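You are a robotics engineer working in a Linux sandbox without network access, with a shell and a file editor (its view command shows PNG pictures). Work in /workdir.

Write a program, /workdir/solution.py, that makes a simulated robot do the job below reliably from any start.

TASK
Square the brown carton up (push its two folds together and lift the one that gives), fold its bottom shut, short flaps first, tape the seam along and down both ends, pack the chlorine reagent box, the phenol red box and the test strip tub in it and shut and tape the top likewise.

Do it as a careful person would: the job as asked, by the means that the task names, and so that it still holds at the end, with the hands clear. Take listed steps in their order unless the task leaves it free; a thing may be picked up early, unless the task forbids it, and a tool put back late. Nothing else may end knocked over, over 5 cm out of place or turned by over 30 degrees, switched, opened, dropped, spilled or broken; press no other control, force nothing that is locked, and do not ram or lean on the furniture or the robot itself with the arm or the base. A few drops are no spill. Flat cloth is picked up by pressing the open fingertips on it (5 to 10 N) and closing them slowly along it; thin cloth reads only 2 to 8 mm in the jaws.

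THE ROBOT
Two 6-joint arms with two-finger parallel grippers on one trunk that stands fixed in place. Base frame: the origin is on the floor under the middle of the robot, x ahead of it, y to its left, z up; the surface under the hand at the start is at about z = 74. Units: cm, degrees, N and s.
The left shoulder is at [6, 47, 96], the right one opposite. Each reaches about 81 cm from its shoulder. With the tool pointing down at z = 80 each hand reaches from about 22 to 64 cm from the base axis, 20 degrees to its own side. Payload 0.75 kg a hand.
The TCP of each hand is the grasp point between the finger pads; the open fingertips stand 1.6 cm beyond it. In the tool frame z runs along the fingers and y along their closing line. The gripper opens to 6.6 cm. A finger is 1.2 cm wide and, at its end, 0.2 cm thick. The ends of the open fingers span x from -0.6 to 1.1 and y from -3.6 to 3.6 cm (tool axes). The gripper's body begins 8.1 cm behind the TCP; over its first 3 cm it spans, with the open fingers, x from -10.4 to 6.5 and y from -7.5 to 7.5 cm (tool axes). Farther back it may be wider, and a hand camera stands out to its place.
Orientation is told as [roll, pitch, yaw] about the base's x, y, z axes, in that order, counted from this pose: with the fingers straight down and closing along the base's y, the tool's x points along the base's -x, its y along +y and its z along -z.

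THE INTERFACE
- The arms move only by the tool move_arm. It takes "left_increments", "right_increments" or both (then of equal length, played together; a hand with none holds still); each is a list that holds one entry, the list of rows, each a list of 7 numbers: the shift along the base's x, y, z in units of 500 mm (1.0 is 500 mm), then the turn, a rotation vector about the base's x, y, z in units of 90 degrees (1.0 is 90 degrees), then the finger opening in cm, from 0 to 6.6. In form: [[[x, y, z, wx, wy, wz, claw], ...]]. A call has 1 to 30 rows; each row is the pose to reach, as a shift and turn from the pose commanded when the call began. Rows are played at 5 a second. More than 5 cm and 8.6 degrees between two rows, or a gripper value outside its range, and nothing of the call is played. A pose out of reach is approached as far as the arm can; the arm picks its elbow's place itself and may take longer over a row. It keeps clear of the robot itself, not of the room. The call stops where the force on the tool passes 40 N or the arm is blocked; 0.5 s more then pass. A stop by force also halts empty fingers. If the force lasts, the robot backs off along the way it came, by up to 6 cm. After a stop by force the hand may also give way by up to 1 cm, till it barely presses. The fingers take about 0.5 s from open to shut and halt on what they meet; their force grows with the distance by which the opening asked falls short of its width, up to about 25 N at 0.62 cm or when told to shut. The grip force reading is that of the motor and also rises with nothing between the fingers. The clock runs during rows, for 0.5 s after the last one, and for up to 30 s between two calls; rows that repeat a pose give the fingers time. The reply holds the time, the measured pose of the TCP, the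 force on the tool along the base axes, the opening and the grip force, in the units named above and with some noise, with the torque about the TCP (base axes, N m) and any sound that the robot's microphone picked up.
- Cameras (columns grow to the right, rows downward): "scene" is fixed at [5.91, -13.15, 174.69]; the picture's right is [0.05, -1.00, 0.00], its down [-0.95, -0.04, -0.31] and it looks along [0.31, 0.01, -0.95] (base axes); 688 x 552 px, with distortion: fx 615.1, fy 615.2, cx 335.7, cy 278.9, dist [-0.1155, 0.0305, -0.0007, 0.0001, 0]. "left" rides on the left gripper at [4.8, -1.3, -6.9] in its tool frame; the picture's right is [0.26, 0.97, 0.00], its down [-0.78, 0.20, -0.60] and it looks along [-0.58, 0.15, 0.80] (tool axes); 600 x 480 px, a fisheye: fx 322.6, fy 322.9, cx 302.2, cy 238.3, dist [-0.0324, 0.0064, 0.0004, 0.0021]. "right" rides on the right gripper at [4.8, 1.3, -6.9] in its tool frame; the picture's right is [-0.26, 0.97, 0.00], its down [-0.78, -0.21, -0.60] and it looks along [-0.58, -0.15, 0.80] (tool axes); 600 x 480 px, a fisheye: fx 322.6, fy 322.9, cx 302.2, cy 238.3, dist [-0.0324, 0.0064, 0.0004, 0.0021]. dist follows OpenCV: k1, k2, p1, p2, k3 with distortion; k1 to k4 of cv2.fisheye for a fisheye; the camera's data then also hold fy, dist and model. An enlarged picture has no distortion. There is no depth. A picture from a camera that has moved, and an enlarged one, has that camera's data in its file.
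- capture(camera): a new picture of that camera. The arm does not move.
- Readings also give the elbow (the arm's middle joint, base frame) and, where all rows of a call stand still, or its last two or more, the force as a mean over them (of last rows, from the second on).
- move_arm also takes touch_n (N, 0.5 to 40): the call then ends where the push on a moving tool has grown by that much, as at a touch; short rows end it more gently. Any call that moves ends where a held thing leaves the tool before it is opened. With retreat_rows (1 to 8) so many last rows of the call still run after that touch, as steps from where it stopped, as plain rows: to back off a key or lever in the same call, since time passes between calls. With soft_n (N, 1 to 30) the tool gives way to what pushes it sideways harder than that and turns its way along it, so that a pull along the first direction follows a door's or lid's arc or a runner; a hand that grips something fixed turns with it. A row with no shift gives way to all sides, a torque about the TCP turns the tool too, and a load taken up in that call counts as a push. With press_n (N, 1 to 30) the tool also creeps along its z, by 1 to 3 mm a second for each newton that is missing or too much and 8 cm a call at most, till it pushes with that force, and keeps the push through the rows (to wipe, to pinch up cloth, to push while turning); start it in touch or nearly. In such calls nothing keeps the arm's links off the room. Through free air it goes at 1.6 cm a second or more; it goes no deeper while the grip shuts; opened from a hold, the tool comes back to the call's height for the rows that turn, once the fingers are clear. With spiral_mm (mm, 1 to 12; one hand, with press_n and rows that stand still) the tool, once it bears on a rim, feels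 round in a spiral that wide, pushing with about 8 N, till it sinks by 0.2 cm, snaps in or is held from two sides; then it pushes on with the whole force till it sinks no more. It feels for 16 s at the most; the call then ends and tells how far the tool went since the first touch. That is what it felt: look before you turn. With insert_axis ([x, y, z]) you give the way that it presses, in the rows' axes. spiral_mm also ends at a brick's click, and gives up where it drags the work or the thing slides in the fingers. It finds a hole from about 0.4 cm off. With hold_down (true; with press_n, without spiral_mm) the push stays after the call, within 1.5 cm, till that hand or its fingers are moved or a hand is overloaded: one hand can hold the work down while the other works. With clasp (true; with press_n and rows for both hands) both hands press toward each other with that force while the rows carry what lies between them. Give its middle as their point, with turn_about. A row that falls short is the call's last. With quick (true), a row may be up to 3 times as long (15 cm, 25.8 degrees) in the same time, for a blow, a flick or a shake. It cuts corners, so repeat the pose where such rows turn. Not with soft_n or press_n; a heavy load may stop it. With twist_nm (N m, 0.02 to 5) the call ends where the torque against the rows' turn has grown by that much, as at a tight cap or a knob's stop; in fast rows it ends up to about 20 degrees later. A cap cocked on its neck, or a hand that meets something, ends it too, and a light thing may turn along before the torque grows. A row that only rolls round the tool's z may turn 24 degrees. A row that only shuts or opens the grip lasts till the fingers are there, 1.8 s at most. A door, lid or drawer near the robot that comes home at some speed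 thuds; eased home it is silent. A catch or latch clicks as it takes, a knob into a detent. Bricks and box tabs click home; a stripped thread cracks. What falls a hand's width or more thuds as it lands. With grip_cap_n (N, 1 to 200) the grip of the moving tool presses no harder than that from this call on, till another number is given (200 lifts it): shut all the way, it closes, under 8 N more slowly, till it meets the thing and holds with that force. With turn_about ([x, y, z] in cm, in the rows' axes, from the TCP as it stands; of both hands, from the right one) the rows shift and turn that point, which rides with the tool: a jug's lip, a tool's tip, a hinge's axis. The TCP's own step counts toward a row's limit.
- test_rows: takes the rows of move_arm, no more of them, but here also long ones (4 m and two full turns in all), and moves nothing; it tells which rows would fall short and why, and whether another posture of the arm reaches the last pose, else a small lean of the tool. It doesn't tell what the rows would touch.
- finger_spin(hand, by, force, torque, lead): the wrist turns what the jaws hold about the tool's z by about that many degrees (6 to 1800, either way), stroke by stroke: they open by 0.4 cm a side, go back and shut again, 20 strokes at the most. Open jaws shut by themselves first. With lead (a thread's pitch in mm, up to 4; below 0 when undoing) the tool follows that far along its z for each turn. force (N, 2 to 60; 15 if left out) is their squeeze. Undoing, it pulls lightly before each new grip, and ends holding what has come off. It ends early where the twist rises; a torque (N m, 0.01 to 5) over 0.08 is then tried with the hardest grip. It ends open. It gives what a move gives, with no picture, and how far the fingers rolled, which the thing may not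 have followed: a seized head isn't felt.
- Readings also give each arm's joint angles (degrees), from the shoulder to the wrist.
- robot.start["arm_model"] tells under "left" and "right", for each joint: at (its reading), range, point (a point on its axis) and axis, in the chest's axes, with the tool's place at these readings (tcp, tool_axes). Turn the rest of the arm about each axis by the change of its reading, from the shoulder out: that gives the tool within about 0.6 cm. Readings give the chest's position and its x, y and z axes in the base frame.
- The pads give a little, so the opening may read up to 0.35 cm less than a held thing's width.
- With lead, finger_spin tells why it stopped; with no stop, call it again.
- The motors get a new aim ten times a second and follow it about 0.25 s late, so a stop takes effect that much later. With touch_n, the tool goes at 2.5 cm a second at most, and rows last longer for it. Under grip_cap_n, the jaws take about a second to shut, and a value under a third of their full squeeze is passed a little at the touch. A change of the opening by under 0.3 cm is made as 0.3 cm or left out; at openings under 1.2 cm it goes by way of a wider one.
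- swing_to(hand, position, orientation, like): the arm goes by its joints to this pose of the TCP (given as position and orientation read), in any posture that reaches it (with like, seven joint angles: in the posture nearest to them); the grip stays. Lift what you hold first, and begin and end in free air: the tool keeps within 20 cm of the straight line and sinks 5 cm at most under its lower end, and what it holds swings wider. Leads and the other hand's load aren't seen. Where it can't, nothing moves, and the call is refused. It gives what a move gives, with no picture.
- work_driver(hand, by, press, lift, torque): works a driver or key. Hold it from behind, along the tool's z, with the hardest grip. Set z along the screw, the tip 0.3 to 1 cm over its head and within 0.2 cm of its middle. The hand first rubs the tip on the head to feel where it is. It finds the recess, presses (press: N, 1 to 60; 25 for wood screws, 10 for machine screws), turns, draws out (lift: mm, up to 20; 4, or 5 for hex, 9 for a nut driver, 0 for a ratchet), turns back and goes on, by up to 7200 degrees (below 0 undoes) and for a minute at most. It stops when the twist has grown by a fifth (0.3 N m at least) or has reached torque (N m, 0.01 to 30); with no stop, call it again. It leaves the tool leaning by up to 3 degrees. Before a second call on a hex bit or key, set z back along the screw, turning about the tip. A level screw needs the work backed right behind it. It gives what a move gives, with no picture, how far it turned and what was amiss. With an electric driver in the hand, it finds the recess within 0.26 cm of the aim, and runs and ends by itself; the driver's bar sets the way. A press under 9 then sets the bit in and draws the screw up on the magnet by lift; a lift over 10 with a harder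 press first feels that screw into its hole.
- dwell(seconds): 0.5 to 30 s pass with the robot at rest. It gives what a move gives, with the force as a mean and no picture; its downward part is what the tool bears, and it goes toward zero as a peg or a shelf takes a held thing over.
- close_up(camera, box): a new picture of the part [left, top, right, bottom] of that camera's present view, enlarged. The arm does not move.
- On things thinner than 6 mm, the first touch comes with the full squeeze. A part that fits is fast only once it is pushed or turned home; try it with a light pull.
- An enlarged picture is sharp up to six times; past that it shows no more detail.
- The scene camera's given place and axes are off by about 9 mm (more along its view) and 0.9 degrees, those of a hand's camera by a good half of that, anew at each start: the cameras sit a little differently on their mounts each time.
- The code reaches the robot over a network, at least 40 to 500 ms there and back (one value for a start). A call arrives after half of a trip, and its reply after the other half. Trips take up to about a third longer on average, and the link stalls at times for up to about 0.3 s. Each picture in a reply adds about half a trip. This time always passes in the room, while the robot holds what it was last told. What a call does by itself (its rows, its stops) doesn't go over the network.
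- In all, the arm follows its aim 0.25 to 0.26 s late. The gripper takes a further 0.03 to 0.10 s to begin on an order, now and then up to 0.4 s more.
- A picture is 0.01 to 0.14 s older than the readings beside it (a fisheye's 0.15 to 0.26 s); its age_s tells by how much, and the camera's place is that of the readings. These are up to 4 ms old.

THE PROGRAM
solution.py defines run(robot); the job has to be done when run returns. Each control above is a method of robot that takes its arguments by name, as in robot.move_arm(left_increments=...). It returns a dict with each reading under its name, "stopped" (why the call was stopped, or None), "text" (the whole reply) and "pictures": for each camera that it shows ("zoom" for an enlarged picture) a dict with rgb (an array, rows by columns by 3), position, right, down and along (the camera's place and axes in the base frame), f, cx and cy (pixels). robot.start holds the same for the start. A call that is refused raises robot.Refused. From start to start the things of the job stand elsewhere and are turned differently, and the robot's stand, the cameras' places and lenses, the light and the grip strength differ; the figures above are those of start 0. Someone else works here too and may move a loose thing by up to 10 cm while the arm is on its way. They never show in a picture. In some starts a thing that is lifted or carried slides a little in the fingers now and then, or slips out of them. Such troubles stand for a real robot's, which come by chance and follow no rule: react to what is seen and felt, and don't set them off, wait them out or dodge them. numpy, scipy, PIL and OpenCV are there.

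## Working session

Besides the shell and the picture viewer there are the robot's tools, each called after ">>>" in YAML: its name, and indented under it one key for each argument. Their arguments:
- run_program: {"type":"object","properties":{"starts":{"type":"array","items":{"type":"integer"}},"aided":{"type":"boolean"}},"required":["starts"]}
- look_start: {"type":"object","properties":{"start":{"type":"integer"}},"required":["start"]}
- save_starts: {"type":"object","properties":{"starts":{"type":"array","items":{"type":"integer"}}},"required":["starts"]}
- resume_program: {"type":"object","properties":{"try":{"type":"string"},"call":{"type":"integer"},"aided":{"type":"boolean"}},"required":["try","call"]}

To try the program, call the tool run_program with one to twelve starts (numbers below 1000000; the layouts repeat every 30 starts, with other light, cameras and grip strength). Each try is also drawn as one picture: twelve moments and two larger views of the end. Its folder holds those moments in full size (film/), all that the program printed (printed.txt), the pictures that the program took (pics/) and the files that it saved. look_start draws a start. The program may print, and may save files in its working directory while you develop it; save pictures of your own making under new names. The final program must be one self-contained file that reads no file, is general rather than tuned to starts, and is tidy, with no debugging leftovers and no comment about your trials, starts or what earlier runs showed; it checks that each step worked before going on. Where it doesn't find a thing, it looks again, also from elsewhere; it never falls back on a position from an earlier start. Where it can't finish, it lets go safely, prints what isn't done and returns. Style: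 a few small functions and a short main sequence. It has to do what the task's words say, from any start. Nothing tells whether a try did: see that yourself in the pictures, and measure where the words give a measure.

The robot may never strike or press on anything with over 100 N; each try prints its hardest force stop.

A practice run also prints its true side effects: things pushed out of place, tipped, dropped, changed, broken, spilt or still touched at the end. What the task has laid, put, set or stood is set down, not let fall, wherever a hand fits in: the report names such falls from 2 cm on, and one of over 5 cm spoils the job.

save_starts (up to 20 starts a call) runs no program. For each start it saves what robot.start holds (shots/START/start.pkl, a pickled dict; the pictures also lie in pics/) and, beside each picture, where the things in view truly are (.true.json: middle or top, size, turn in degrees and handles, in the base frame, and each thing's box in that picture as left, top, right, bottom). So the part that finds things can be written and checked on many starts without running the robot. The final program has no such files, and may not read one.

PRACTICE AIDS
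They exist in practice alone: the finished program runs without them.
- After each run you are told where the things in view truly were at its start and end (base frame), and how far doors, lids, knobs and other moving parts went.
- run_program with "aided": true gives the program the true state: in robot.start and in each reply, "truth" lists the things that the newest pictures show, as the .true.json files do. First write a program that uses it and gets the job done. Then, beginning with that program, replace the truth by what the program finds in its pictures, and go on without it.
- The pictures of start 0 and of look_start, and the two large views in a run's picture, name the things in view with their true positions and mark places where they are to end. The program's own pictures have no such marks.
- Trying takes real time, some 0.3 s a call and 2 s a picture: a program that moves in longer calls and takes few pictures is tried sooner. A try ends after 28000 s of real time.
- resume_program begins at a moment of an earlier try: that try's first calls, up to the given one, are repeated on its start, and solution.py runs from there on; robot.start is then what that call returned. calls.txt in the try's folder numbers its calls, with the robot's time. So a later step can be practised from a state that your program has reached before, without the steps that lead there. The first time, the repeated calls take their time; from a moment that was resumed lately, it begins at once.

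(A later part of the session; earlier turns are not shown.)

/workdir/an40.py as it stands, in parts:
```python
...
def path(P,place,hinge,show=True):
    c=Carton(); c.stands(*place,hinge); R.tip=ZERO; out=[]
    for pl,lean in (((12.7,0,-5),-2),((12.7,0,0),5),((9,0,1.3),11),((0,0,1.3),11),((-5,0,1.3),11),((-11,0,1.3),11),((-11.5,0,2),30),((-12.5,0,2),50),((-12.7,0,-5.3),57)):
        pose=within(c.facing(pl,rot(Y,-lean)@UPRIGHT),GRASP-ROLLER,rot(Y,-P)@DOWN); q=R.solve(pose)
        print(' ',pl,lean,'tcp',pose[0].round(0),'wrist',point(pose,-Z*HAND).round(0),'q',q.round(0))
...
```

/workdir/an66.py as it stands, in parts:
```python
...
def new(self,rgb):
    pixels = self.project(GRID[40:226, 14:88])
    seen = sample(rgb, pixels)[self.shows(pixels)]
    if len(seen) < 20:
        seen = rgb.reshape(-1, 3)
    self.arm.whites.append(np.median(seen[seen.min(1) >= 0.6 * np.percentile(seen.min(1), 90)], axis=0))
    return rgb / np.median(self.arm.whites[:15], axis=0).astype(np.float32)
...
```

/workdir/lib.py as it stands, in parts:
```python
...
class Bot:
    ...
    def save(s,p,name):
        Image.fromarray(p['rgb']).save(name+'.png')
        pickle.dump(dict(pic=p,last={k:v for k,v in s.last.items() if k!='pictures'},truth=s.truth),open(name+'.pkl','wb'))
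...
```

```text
truly, at the start (base frame, cm): brown carton middle [34.8, -12.7, 74.2], turned -107.0 degrees; chlorine reagent box middle [32.3, 13.2, 75.7], turned -15.0 degrees; brown carton inside top [30.6, -11.4, 81.8], turned -107.0 degrees; phenol red box middle [40.5, 22.4, 75.5], turned 71.0 degrees; test strip tub middle [41.3, 7.6, 76.2], turned -40.0 degrees; brown carton left wall middle [35.9, -9.3, 74.8], turned to 2.0 degrees (shut 90.0, open 0.0); brown carton left bottom flap middle [27.7, -6.8, 74.8], turned to 0.0 degrees (shut 90.0, open 0.0); brown carton front bottom flap middle [26.3, -10.1, 74.2], turned to 0.0 degrees (shut 90.0, open 0.0); brown carton left top flap middle [44.0, -11.8, 74.8], turned to 0.0 degrees (shut 90.0, open 0.0); brown carton front top flap middle [43.3, -15.3, 74.2], turned to 0.0 degrees (shut 90.0, open 0.0); brown carton back wall middle [30.5, -27.0, 75.1], turned to 178.0 degrees (shut 90.0, open 0.0); brown carton back bottom flap middle [22.0, -24.4, 75.1], turned to 0.0 degrees (shut 90.0, open 0.0); brown carton back top flap middle [38.9, -29.6, 75.1], turned to 0.0 degrees (shut 90.0, open 0.0)
truly, at the end (base frame, cm): brown carton middle [37.7, 1.8, 79.2], turned -14.0 degrees; brown carton back top flap middle [35.0, -9.4, 84.3], turned to 90.2 degrees (shut 90.0, open 0.0); brown carton back wall middle [34.1, -13.2, 79.2], turned to 90.3 degrees (shut 90.0, open 0.0); brown carton right top flap middle [43.1, -7.4, 83.9], turned to 90.0 degrees (shut 90.0, open 0.0); brown carton left top flap middle [28.7, -4.0, 83.9], turned to 90.0 degrees (shut 90.0, open 0.0); brown carton front top flap middle [36.8, -1.9, 84.3], turned to 90.3 degrees (shut 90.0, open 0.0); brown carton right wall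 middle [46.8, -8.3, 79.2], turned to 89.7 degrees (shut 90.0, open 0.0); brown carton left wall middle [25.0, -3.1, 79.2], turned to 89.7 degrees (shut 90.0, open 0.0)
truly, parts that move: brown carton left wall turns from 90 (shut) to 0 (open) degrees: 2 at the start, 2 to 129.7 on the way, 89.7 at the end; brown carton left bottom flap turns from 90 (shut) to 0 (open) degrees: 0 at the start, 0 to 139.6 on the way, 89.7 at the end; brown carton front bottom flap turns from 90 (shut) to 0 (open) degrees: 0 at the start, -1.2 to 90.3 on the way, 90 at the end; brown carton left top flap turns from 90 (shut) to 0 (open) degrees: 0 at the start, 0 to 145.7 on the way, 90 at the end; brown carton front top flap turns from 90 (shut) to 0 (open) degrees: 0 at the start, -5.2 to 90.4 on the way, 90.3 at the end; brown carton back wall turns from 90 (shut) to 0 (open) degrees: 178 at the start, 50.3 to 178 on the way, 90.3 at the end; brown carton back bottom flap turns from 90 (shut) to 0 (open) degrees: 0 at the start, -1.4 to 90.3 on the way, 90 at the end; brown carton back top flap turns from 90 (shut) to 0 (open) degrees: 0 at the start, -3.2 to 90.4 on the way, 90.2 at the end

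start 1021: the program ran to its end; ended at 1571 s after 820 calls; force stops 0; side effects: none; picture: runs/143_start1021/film.png
truly, at the start (base frame, cm): brown carton middle [39.1, -16.7, 74.2], turned -90.0 degrees; chlorine reagent box middle [30.0, 9.6, 75.7], turned 127.0 degrees; brown carton inside top [34.6, -16.7, 81.8], turned -90.0 degrees; phenol red box middle [43.3, 10.4, 75.5], turned -88.0 degrees; test strip tub middle [54.2, -1.8, 76.2], turned 62.0 degrees; brown carton back wall middle [39.1, -31.7, 75.1], turned to 178.0 degrees (shut 90.0, open 0.0); brown carton back top flap middle [48.0, -31.7, 75.1], turned to 0.0 degrees (shut 90.0, open 0.0); brown carton front top flap middle [48.0, -16.7, 74.2], turned to 0.0 degrees (shut 90.0, open 0.0); brown carton back bottom flap middle [30.2, -31.7, 75.1], turned to 0.0 degrees (shut 90.0, open 0.0); brown carton left top flap middle [47.6, -13.2, 74.8], turned to 0.0 degrees (shut 90.0, open 0.0); brown carton left wall middle [39.1, -13.2, 74.8], turned to 2.0 degrees (shut 90.0, open 0.0); brown carton front bottom flap middle [30.2, -16.7, 74.2], turned to 0.0 degrees (shut 90.0, open 0.0); brown carton left bottom flap middle [30.6, -13.2, 74.8], turned to 0.0 degrees (shut 90.0, open 0.0); leaflet middle [76.0, -24.2, 87.3], turned -90.0 degrees; blue tape gun middle [40.5, -58.8, 76.9], turned 10.0 degrees
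truly, at the end (base frame, cm): brown carton middle [37.5, 1.4, 79.2], turned -11.0 degrees; brown carton back top flap middle [35.4, -9.9, 84.3], turned to 90.2 degrees (shut 90.0, open 0.0); brown carton back wall middle [34.6, -13.7, 79.2], turned to 90.5 degrees (shut 90.0, open 0.0); brown carton right top flap middle [43.3, -7.6, 83.9], turned to 90.0 degrees (shut 90.0, open 0.0); brown carton left top flap middle [28.9, -4.7, 83.9], turned to 90.0 degrees (shut 90.0, open 0.0); brown carton front top flap middle [36.8, -2.3, 84.3], turned to 90.3 degrees (shut 90.0, open 0.0); brown carton right wall middle [47.1, -8.3, 79.2], turned to 89.5 degrees (shut 90.0, open 0.0); brown carton left wall middle [25.1, -4.0, 79.2], turned to 89.5 degrees (shut 90.0, open 0.0)
truly, parts that move: brown carton back wall turns from 90 (shut) to 0 (open) degrees: 178 at the start, 45 to 178 on the way, 90.5 at the end; brown carton back top flap turns from 90 (shut) to 0 (open) degrees: 0 at the start, -3.4 to 90.4 on the way, 90.2 at the end; brown carton front top flap turns from 90 (shut) to 0 (open) degrees: 0 at the start, -6.6 to 90.4 on the way, 90.3 at the end; brown carton back bottom flap turns from 90 (shut) to 0 (open) degrees: 0 at the start, -0.7 to 90.4 on the way, 90 at the end; brown carton left top flap turns from 90 (shut) to 0 (open) degrees: 0 at the start, 0 to 146.1 on the way, 90 at the end; brown carton left wall turns from 90 (shut) to 0 (open) degrees: 2 at the start, 2 to 135 on the way, 89.5 at the end; brown carton front bottom flap turns from 90 (shut) to 0 (open) degrees: 0 at the start, -1.5 to 90.4 on the way, 90 at the end; brown carton left bottom flap turns from 90 (shut) to 0 (open) degrees: 0 at the start, 0 to 145.6 on the way, 89.7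 at the end
```

```bash
cd /workdir; cmp solution.py final_B.py && echo same; ls runs/143_start1012 runs/143_start1012/film; ls runs/143_start1012/pics | wc -l; ls runs/143_start1012/pics | tail -4; grep -vE "^[0-9]+ [0-9.]+ s (move_arm|capture|dwell)$" runs/143_start1012/calls.txt | head -20; for s in $(seq 1010 1021); do echo -n "$s:$(wc -c < runs/143_start$s/printed.txt) "; done
```

```text
same
runs/143_start1012:
calls.txt
film
film.png
pics
printed.txt
solution.py

runs/143_start1012/film:
00_0s.png
01_43s.png
02_90s.png
03_131s.png
04_189s.png
05_279s.png
06_431s.png
07_611s.png
08_810s.png
09_957s.png
10_1142s.png
11_1276s.png
326
685_right.json
685_right.png
687_right.json
687_right.png
1010:0 1011:0 1012:248 1013:0 1014:0 1015:0 1016:0 1017:0 1018:0 1019:0 1020:0 1021:0 
```

View /workdir/runs/143_start1012/film.png

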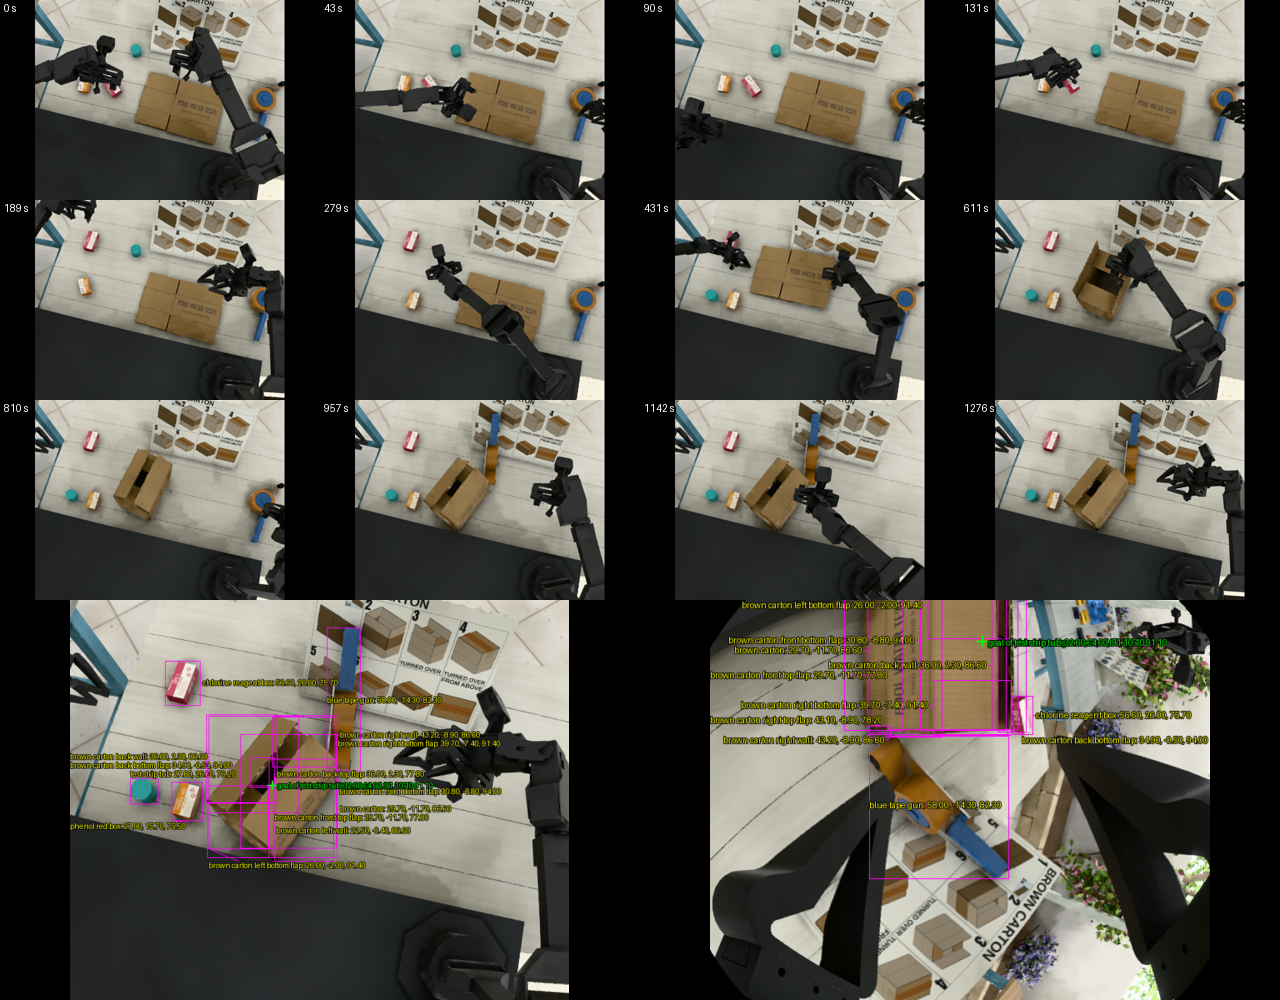

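```bash
cd /workdir; cmp solution.py final_B.py && echo same; ls runs | grep '^143'; ls runs/143_start1010 runs/143_start1010/film; ls runs/143_start1010/pics | tail -5
```

```text
same
143_start1010
143_start1011
143_start1012
143_start1013
143_start1014
143_start1015
143_start1016
143_start1017
143_start1018
143_start1019
143_start1020
143_start1021
runs/143_start1010:
calls.txt
film
film.png
pics
printed.txt
solution.py

runs/143_start1010/film:
00_0s.png
01_41s.png
02_103s.png
03_148s.png
04_209s.png
05_296s.png
06_472s.png
07_671s.png
08_830s.png
09_976s.png
10_1206s.png
11_1394s.png
725_left.png
783_left.json
783_left.png
784_right.json
784_right.png
```

```bash
cd /workdir; python3 -c "
from PIL import Image
import glob
fs=[sorted(glob.glob(f'runs/143_start{s}/film/11_*.png'))[0] for s in range(1010,1022) if s!=1012]
print(Image.open(fs[0]).size, Image.open('runs/143_start1010/film.png').size)
"
```

```text
(640, 400) (1280, 1000)
```

View /workdir/runs/143_start1010/film.png

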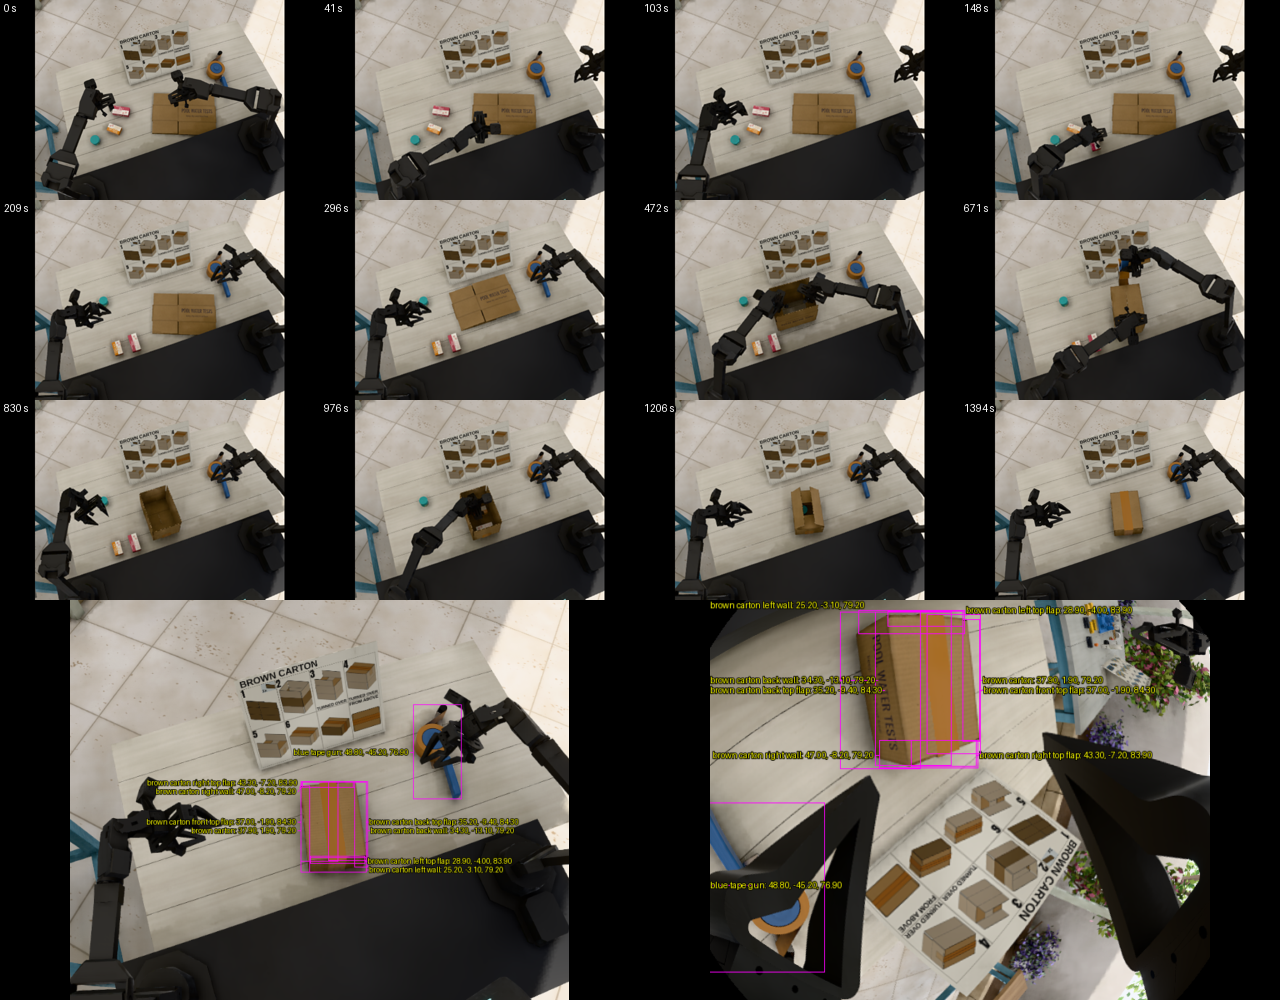

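```bash
cd /workdir; python3 -c "
from PIL import Image, ImageDraw
import glob
ss=[s for s in range(1010,1022) if s!=1012]
M=Image.new('RGB',(4*500,3*400))
for i,s in enumerate(ss):
    im=Image.open(sorted(glob.glob(f'runs/143_start{s}/film/11_*.png'))[0]).convert('RGB').crop((70,0,570,400))
    ImageDraw.Draw(im).text((5,5),str(s),fill=(255,0,0))
    M.paste(im,((i%4)*500,(i//4)*400))
M.save('v/m.jpg',quality=92)
"
for s in 1010 1011 1013 1014 1015 1016 1017 1018 1019 1020 1021; do echo $s $(ls runs/143_start$s/pics/*.png | xargs -n1 basename | sort -n | tail -7); done
```

```text
1010 703_right.png 705_right.png 707_right.png 709_right.png 725_left.png 783_left.png 784_right.png
1011 725_right.png 727_right.png 729_right.png 731_right.png 748_left.png 808_left.png 809_right.png
1013 758_right.png 760_right.png 762_right.png 764_right.png 782_left.png 843_left.png 844_right.png
1014 797_right.png 799_right.png 801_right.png 803_right.png 821_left.png 879_left.png 880_right.png
1015 757_right.png 759_right.png 761_right.png 763_right.png 780_left.png 840_left.png 841_right.png
1016 732_right.png 734_right.png 736_right.png 738_right.png 753_left.png 808_left.png 809_right.png
1017 779_right.png 781_right.png 783_right.png 785_right.png 798_left.png 858_left.png 859_right.png
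1018 733_right.png 735_right.png 737_right.png 739_right.png 755_left.png 813_left.png 814_right.png
1019 752_right.png 754_right.png 757_right.png 759_right.png 777_left.png 833_left.png 834_right.png
1020 710_right.png 712_right.png 714_right.png 716_right.png 733_left.png 791_left.png 792_right.png
1021 800_right.png 802_right.png 804_right.png 806_right.png 822_left.png 882_left.png 883_right.png
```

View /workdir/v/m.jpg

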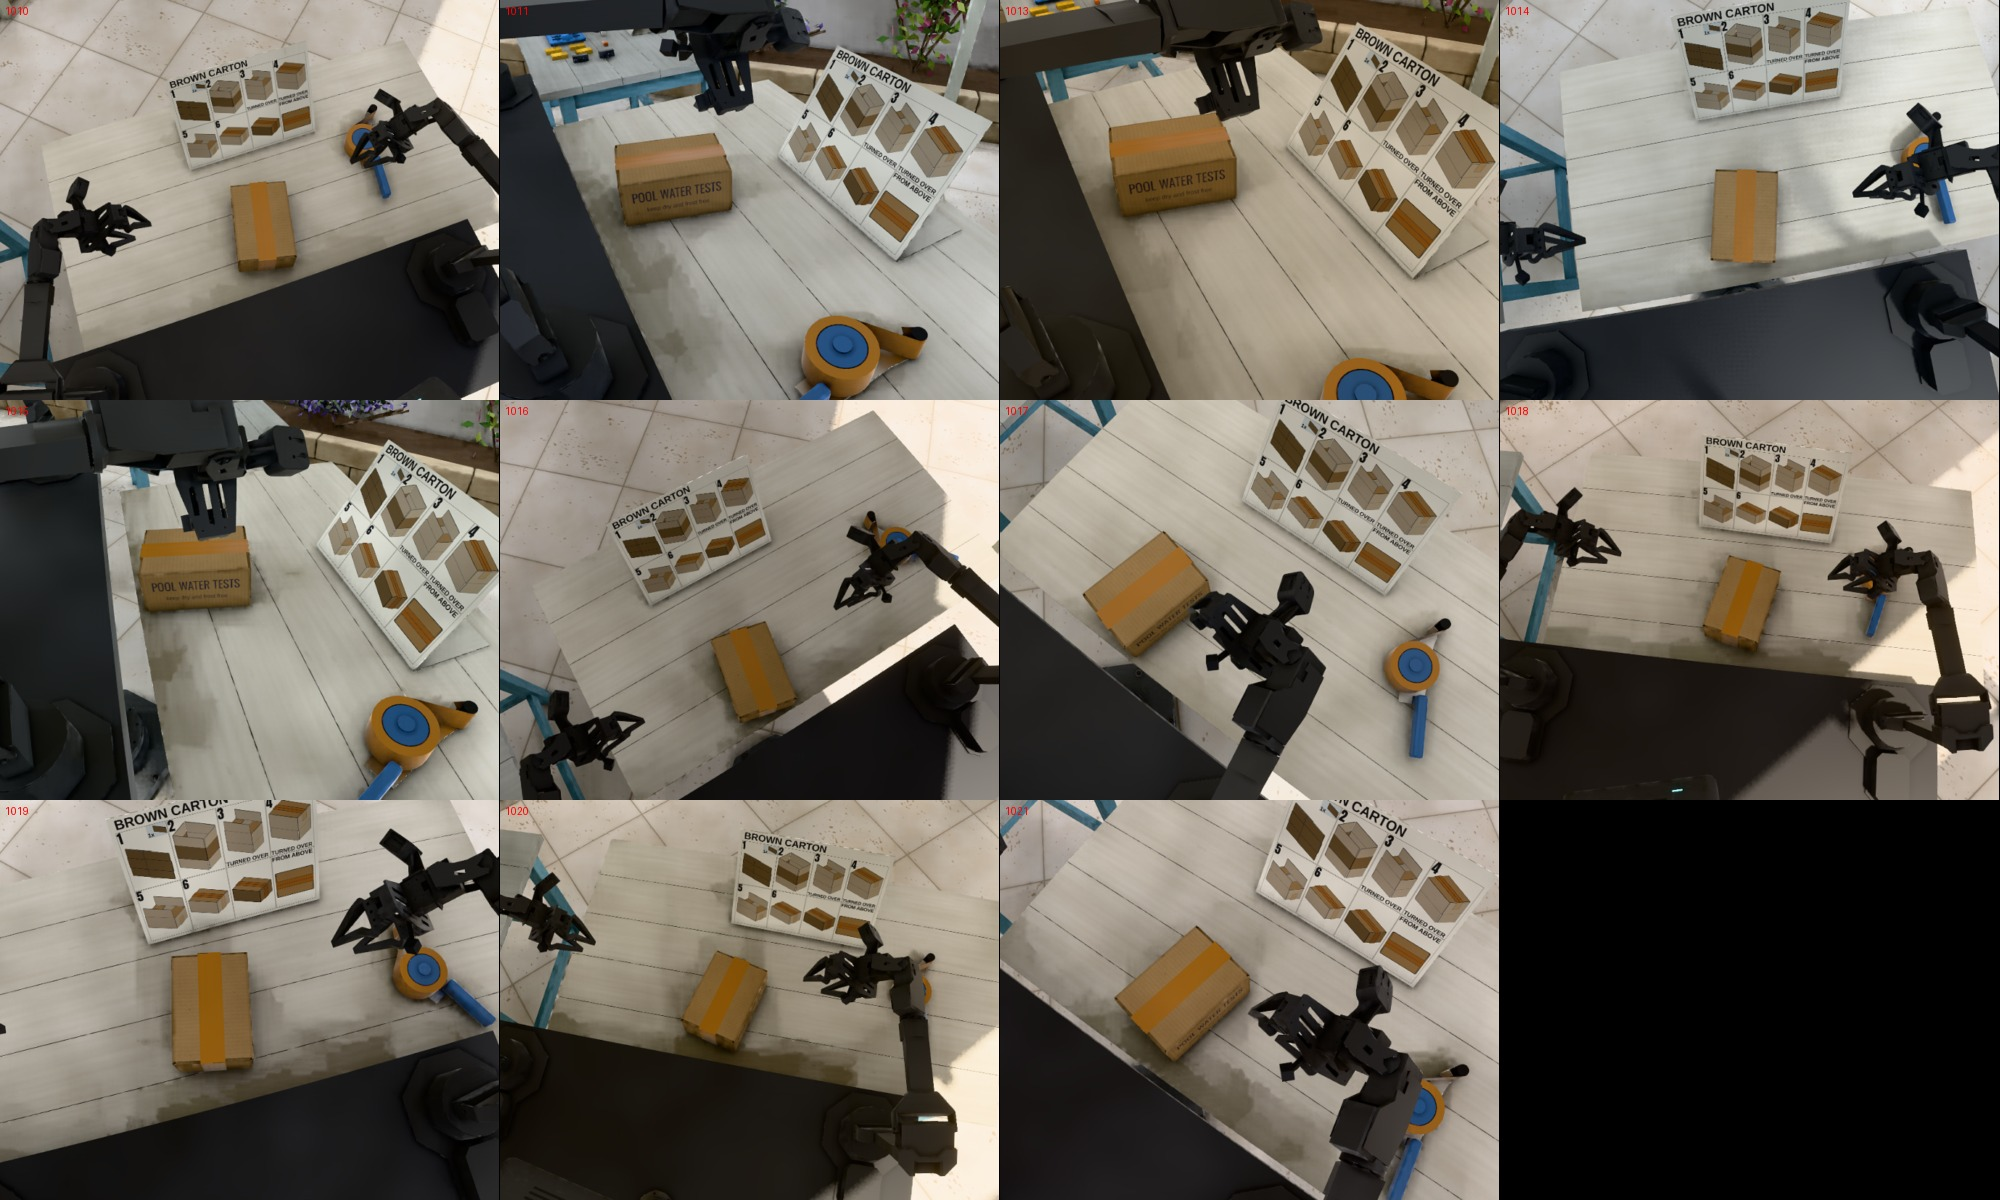

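```bash
cd /workdir; grep -n "def tape_\|def taped\|def strip\|def check\|def " solution.py | sed -n 1,200p | tr '\n' ';' | cut -c1-6000; echo; sed -n '/^def run/,$p' solution.py
```

```text
27:def vec(*parts):;31:def norm(v):;35:def unit(v):;39:def cos(angle):;43:def sin(angle):;47:def wrap(angle, period=360):;51:def heading(v):;55:def turn(vector):;59:def rot(axis, angle):;63:def rotvec(R):;67:def point(pose, local):;71:def within(pose, local, axes):;76:def raised(pose, height):;80:def backed(pose, distance):;84:def on_table(x, y, yaw):;88:def between(a, b, share):;93:def gap(a, b):;109:    def __init__(self, name, reply):;121:    def read(self, reply):;126:    def rebase(self):;132:    def forward(self, q):;140:    def inverse(self, p, R):;152:    def pose_at(self, q, tip=ZERO):;157:    def solve(self, pose):;160:    def reaches(self, *poses):;164:    def pose(self):;168:    def aim(self):;172:    def error(self):;175:    def lag(self, q):;183:    def give(self, q, force, at):;190:    def lead(self, q):;200:    def correct(self):;208:    def resync(self):;217:    def __init__(self, robot):;223:    def free(self):;226:    def take(self, reply):;243:    def send(self, arms, commands, **options):;263:    def play(self, tracks, hold=0, push=None, **options):;275:    def move(self, routes, speed=3.0, push=None, **options):;287:    def go(self, arm, *route, push=None, **options):;290:    def both(self, pose, stations, **options):;294:    def shift(self, arm, *steps, **options):;297:    def swing(self, goals, speed=4.0, hold=1):;304:    def settle(self, *arms):;314:    def bear(self, arm, force, most):;325:    def clench(self, arm, opening, force=200):;329:    def wait(self, seconds):;332:    def listen(self):;337:    def look(self, *arms):;354:def sample(image, pixels):;360:def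 edge_points(blocks):;365:def silhouette(model, pixels, size):;378:    def __init__(self, picture, arm):;391:    def pose(self):;395:    def project(self, points):;403:    def shows(self, pixels):;406:    def balanced(self, rgb):;415:    def score(self, tints):;425:    def ignore(self, thing):;430:    def agreement(self, model, points):;444:    def match(self, model, points, reach):;468:def fit(views, model, guess, spread, reaches=(12, 8, 5, 3, 3)):;477:        def outline(x):;493:def climb(views, model, x, steps):;495:    def agreement(x):;512:def patches(view, tints, height, area):;526:def block(origin, a, b, c):;531:def box(low, high):;535:def drum(x, y, radius, low, high):;541:def rigid(blocks, *tints, blanks=0):;545:def lying_shape(x):;559:def standing(hinge):;561:    def shape(x):;574:def packet(length, width, height):;587:def on_back(x):;592:def on_roll(x, tipped=0):;604:    def __init__(self, name, *angles):;607:    def appears(self, model, middle, area, yaws):;612:    def pose(self):;615:    def at(self, local, axes):;618:    def clears(self, place, room):;623:    def may_be_at(self, place):;626:    def stayed(self, views):;630:    def guesses(self, views, steps):;640:    def seek(self, views):;645:    def find(self, views, afresh=False):;661:    def __init__(self):;666:    def stands(self, x, y, yaw, hinge):;672:    def facing(self, local, axes):;682:    def make_out(self, views, afresh=False):;684:        def support(roll):;698:    def __init__(self, name, tint, width, height, length=None):;705:    def lie(self, roll):;714:    def stowed(self):;718:def contents():;729:    def __init__(self):;733:    def lie(self, roll):;742:    def pose_at(self, x):;746:    def pose(self):;759:def leaning(arm, angle):;764:def fits(arm, pose):;771:def aimed(arm, target, axes, distance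):;777:def set_hand(arm, opening, tip=ZERO):;781:def rise(rig, *arms, height=103):;790:def withdraw(rig, *arms):;800:def watch(rig, thing, afresh=False):;805:def check_stayed(rig, thing, *arms):;810:def hover(rig, thing, goals, height):;818:def survey(rig, arm, place, leans, known=(), distance=38):;831:def search(rig, arm, thing, places, known=()):;852:def park(rig, *arms):;858:def glimpse(rig, carton):;870:def calibrate(rig, carton):;883:    def shape(x):;898:def reach_for(rig, arm, item, hold):;909:def grip(rig, arm, item):;918:def holding(rig, arm, item, hold):;932:def put(rig, arm, item, hold, place):;942:def ways_to_move(arm, item, spots, carton, items):;944:    def bumps(hold):;966:def clear_table(rig, carton, items):;989:def slide(rig, carton, spots, stations):;1000:def drag(rig, carton):;1019:def loosen(rig, carton):;1041:def stop_left_fold(rig, carton, ready):;1051:def clear_left_fold(rig, carton):;1055:def push_folds(rig, carton):;1057:    def finger(angle, out=0):;1070:def overbend(rig, carton, farthest):;1072:    def corner(angle, radius):;1088:def square(rig, carton):;1112:def clasping(arm, angle, dip):;1117:def clasp(rig, carton, hand, station, force):;1125:def unclasp(rig, hand, station):;1130:def roll(rig, carton, half, force, start, end):;1135:    def hand(arm, x, y, z, yaw, angle, dip, out=0):;1138:    def check_clasp():;1154:def true_up(rig, carton):;1156:    def hand(arm, x, y, yaw, angle, out=0):;1178:def stand(rig, carton):;1190:def turn_over(rig, carton):;1200:def ways_to_swivel(rig, carton, stations):;1208:def swivel(rig, carton, goal):;1230:def fold_short_flaps(rig, carton):;1232:    def finger(arm, inward, height):;1251:def fold_long_flaps(rig, carton):;1253:    def finger(arm, *places):;1290:def roller_tip(aside):;1294:def roller(carton, place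, lean):;1299:def carried(arm, pose):;1304:def tipping(gun, lean, flip, by):;1314:def hanging(gun, lean, flip, by):;1316:    def hand(ahead, height, tilt, turned=by):;1325:def right_gun(rig, gun):;1344:def take_gun(rig, gun):;1365:def over_home(home, ahead, height, lean=0):;1370:def lift_gun(rig, gun):;1376:def return_gun(rig, gun):;1393:def wielding(rig, gun):;1404:def hold_shut(rig, carton):;1406:    def fingers(height):;1418:def bring_gun(rig, carton):;1429:def clear_gun(rig, carton):;1438:def roll_wall(rig, carton, end, force, stations):;1443:    def wall(off, height, lean):;1460:def tape_far_end(rig, carton):;1469:def tape_seam(rig, carton):;1471:    def seam(along, height, lean=11):;1474:    def finger(*place):;1496:def tape_near_end(rig, carton, top):;1508:def 

def run(robot):
    rig = Rig(robot)
    steps = work(rig, Carton(), contents(), Gun())
    for i, (_, step, *things) in enumerate(steps):
        try:
            attempt(rig, step, *things)
        except (Trouble, robot.Refused) as trouble:
            print(f"Stopped, because {trouble}. Not done:", "; ".join(name for name, *_ in steps[i:]))
            return
```

```bash
cd /workdir; python3 -c "
from PIL import Image, ImageDraw
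import glob,os
ss=[s for s in range(1010,1022) if s!=1012]
M=Image.new('RGB',(6*400,4*320))
k=0
for s in ss:
    fs=sorted(glob.glob(f'runs/143_start{s}/pics/*.png'),key=lambda f:int(os.path.basename(f).split('_')[0]))[-2:]
    for f in fs:
        im=Image.open(f).convert('RGB').resize((400,320))
        ImageDraw.Draw(im).text((5,5),str(s)+' '+os.path.basename(f),fill=(255,0,0))
        M.paste(im,((k%6)*400,(k//6)*320)); k+=1
M.save('v/m.jpg',quality=92)
"
```

```text
(no output)
```

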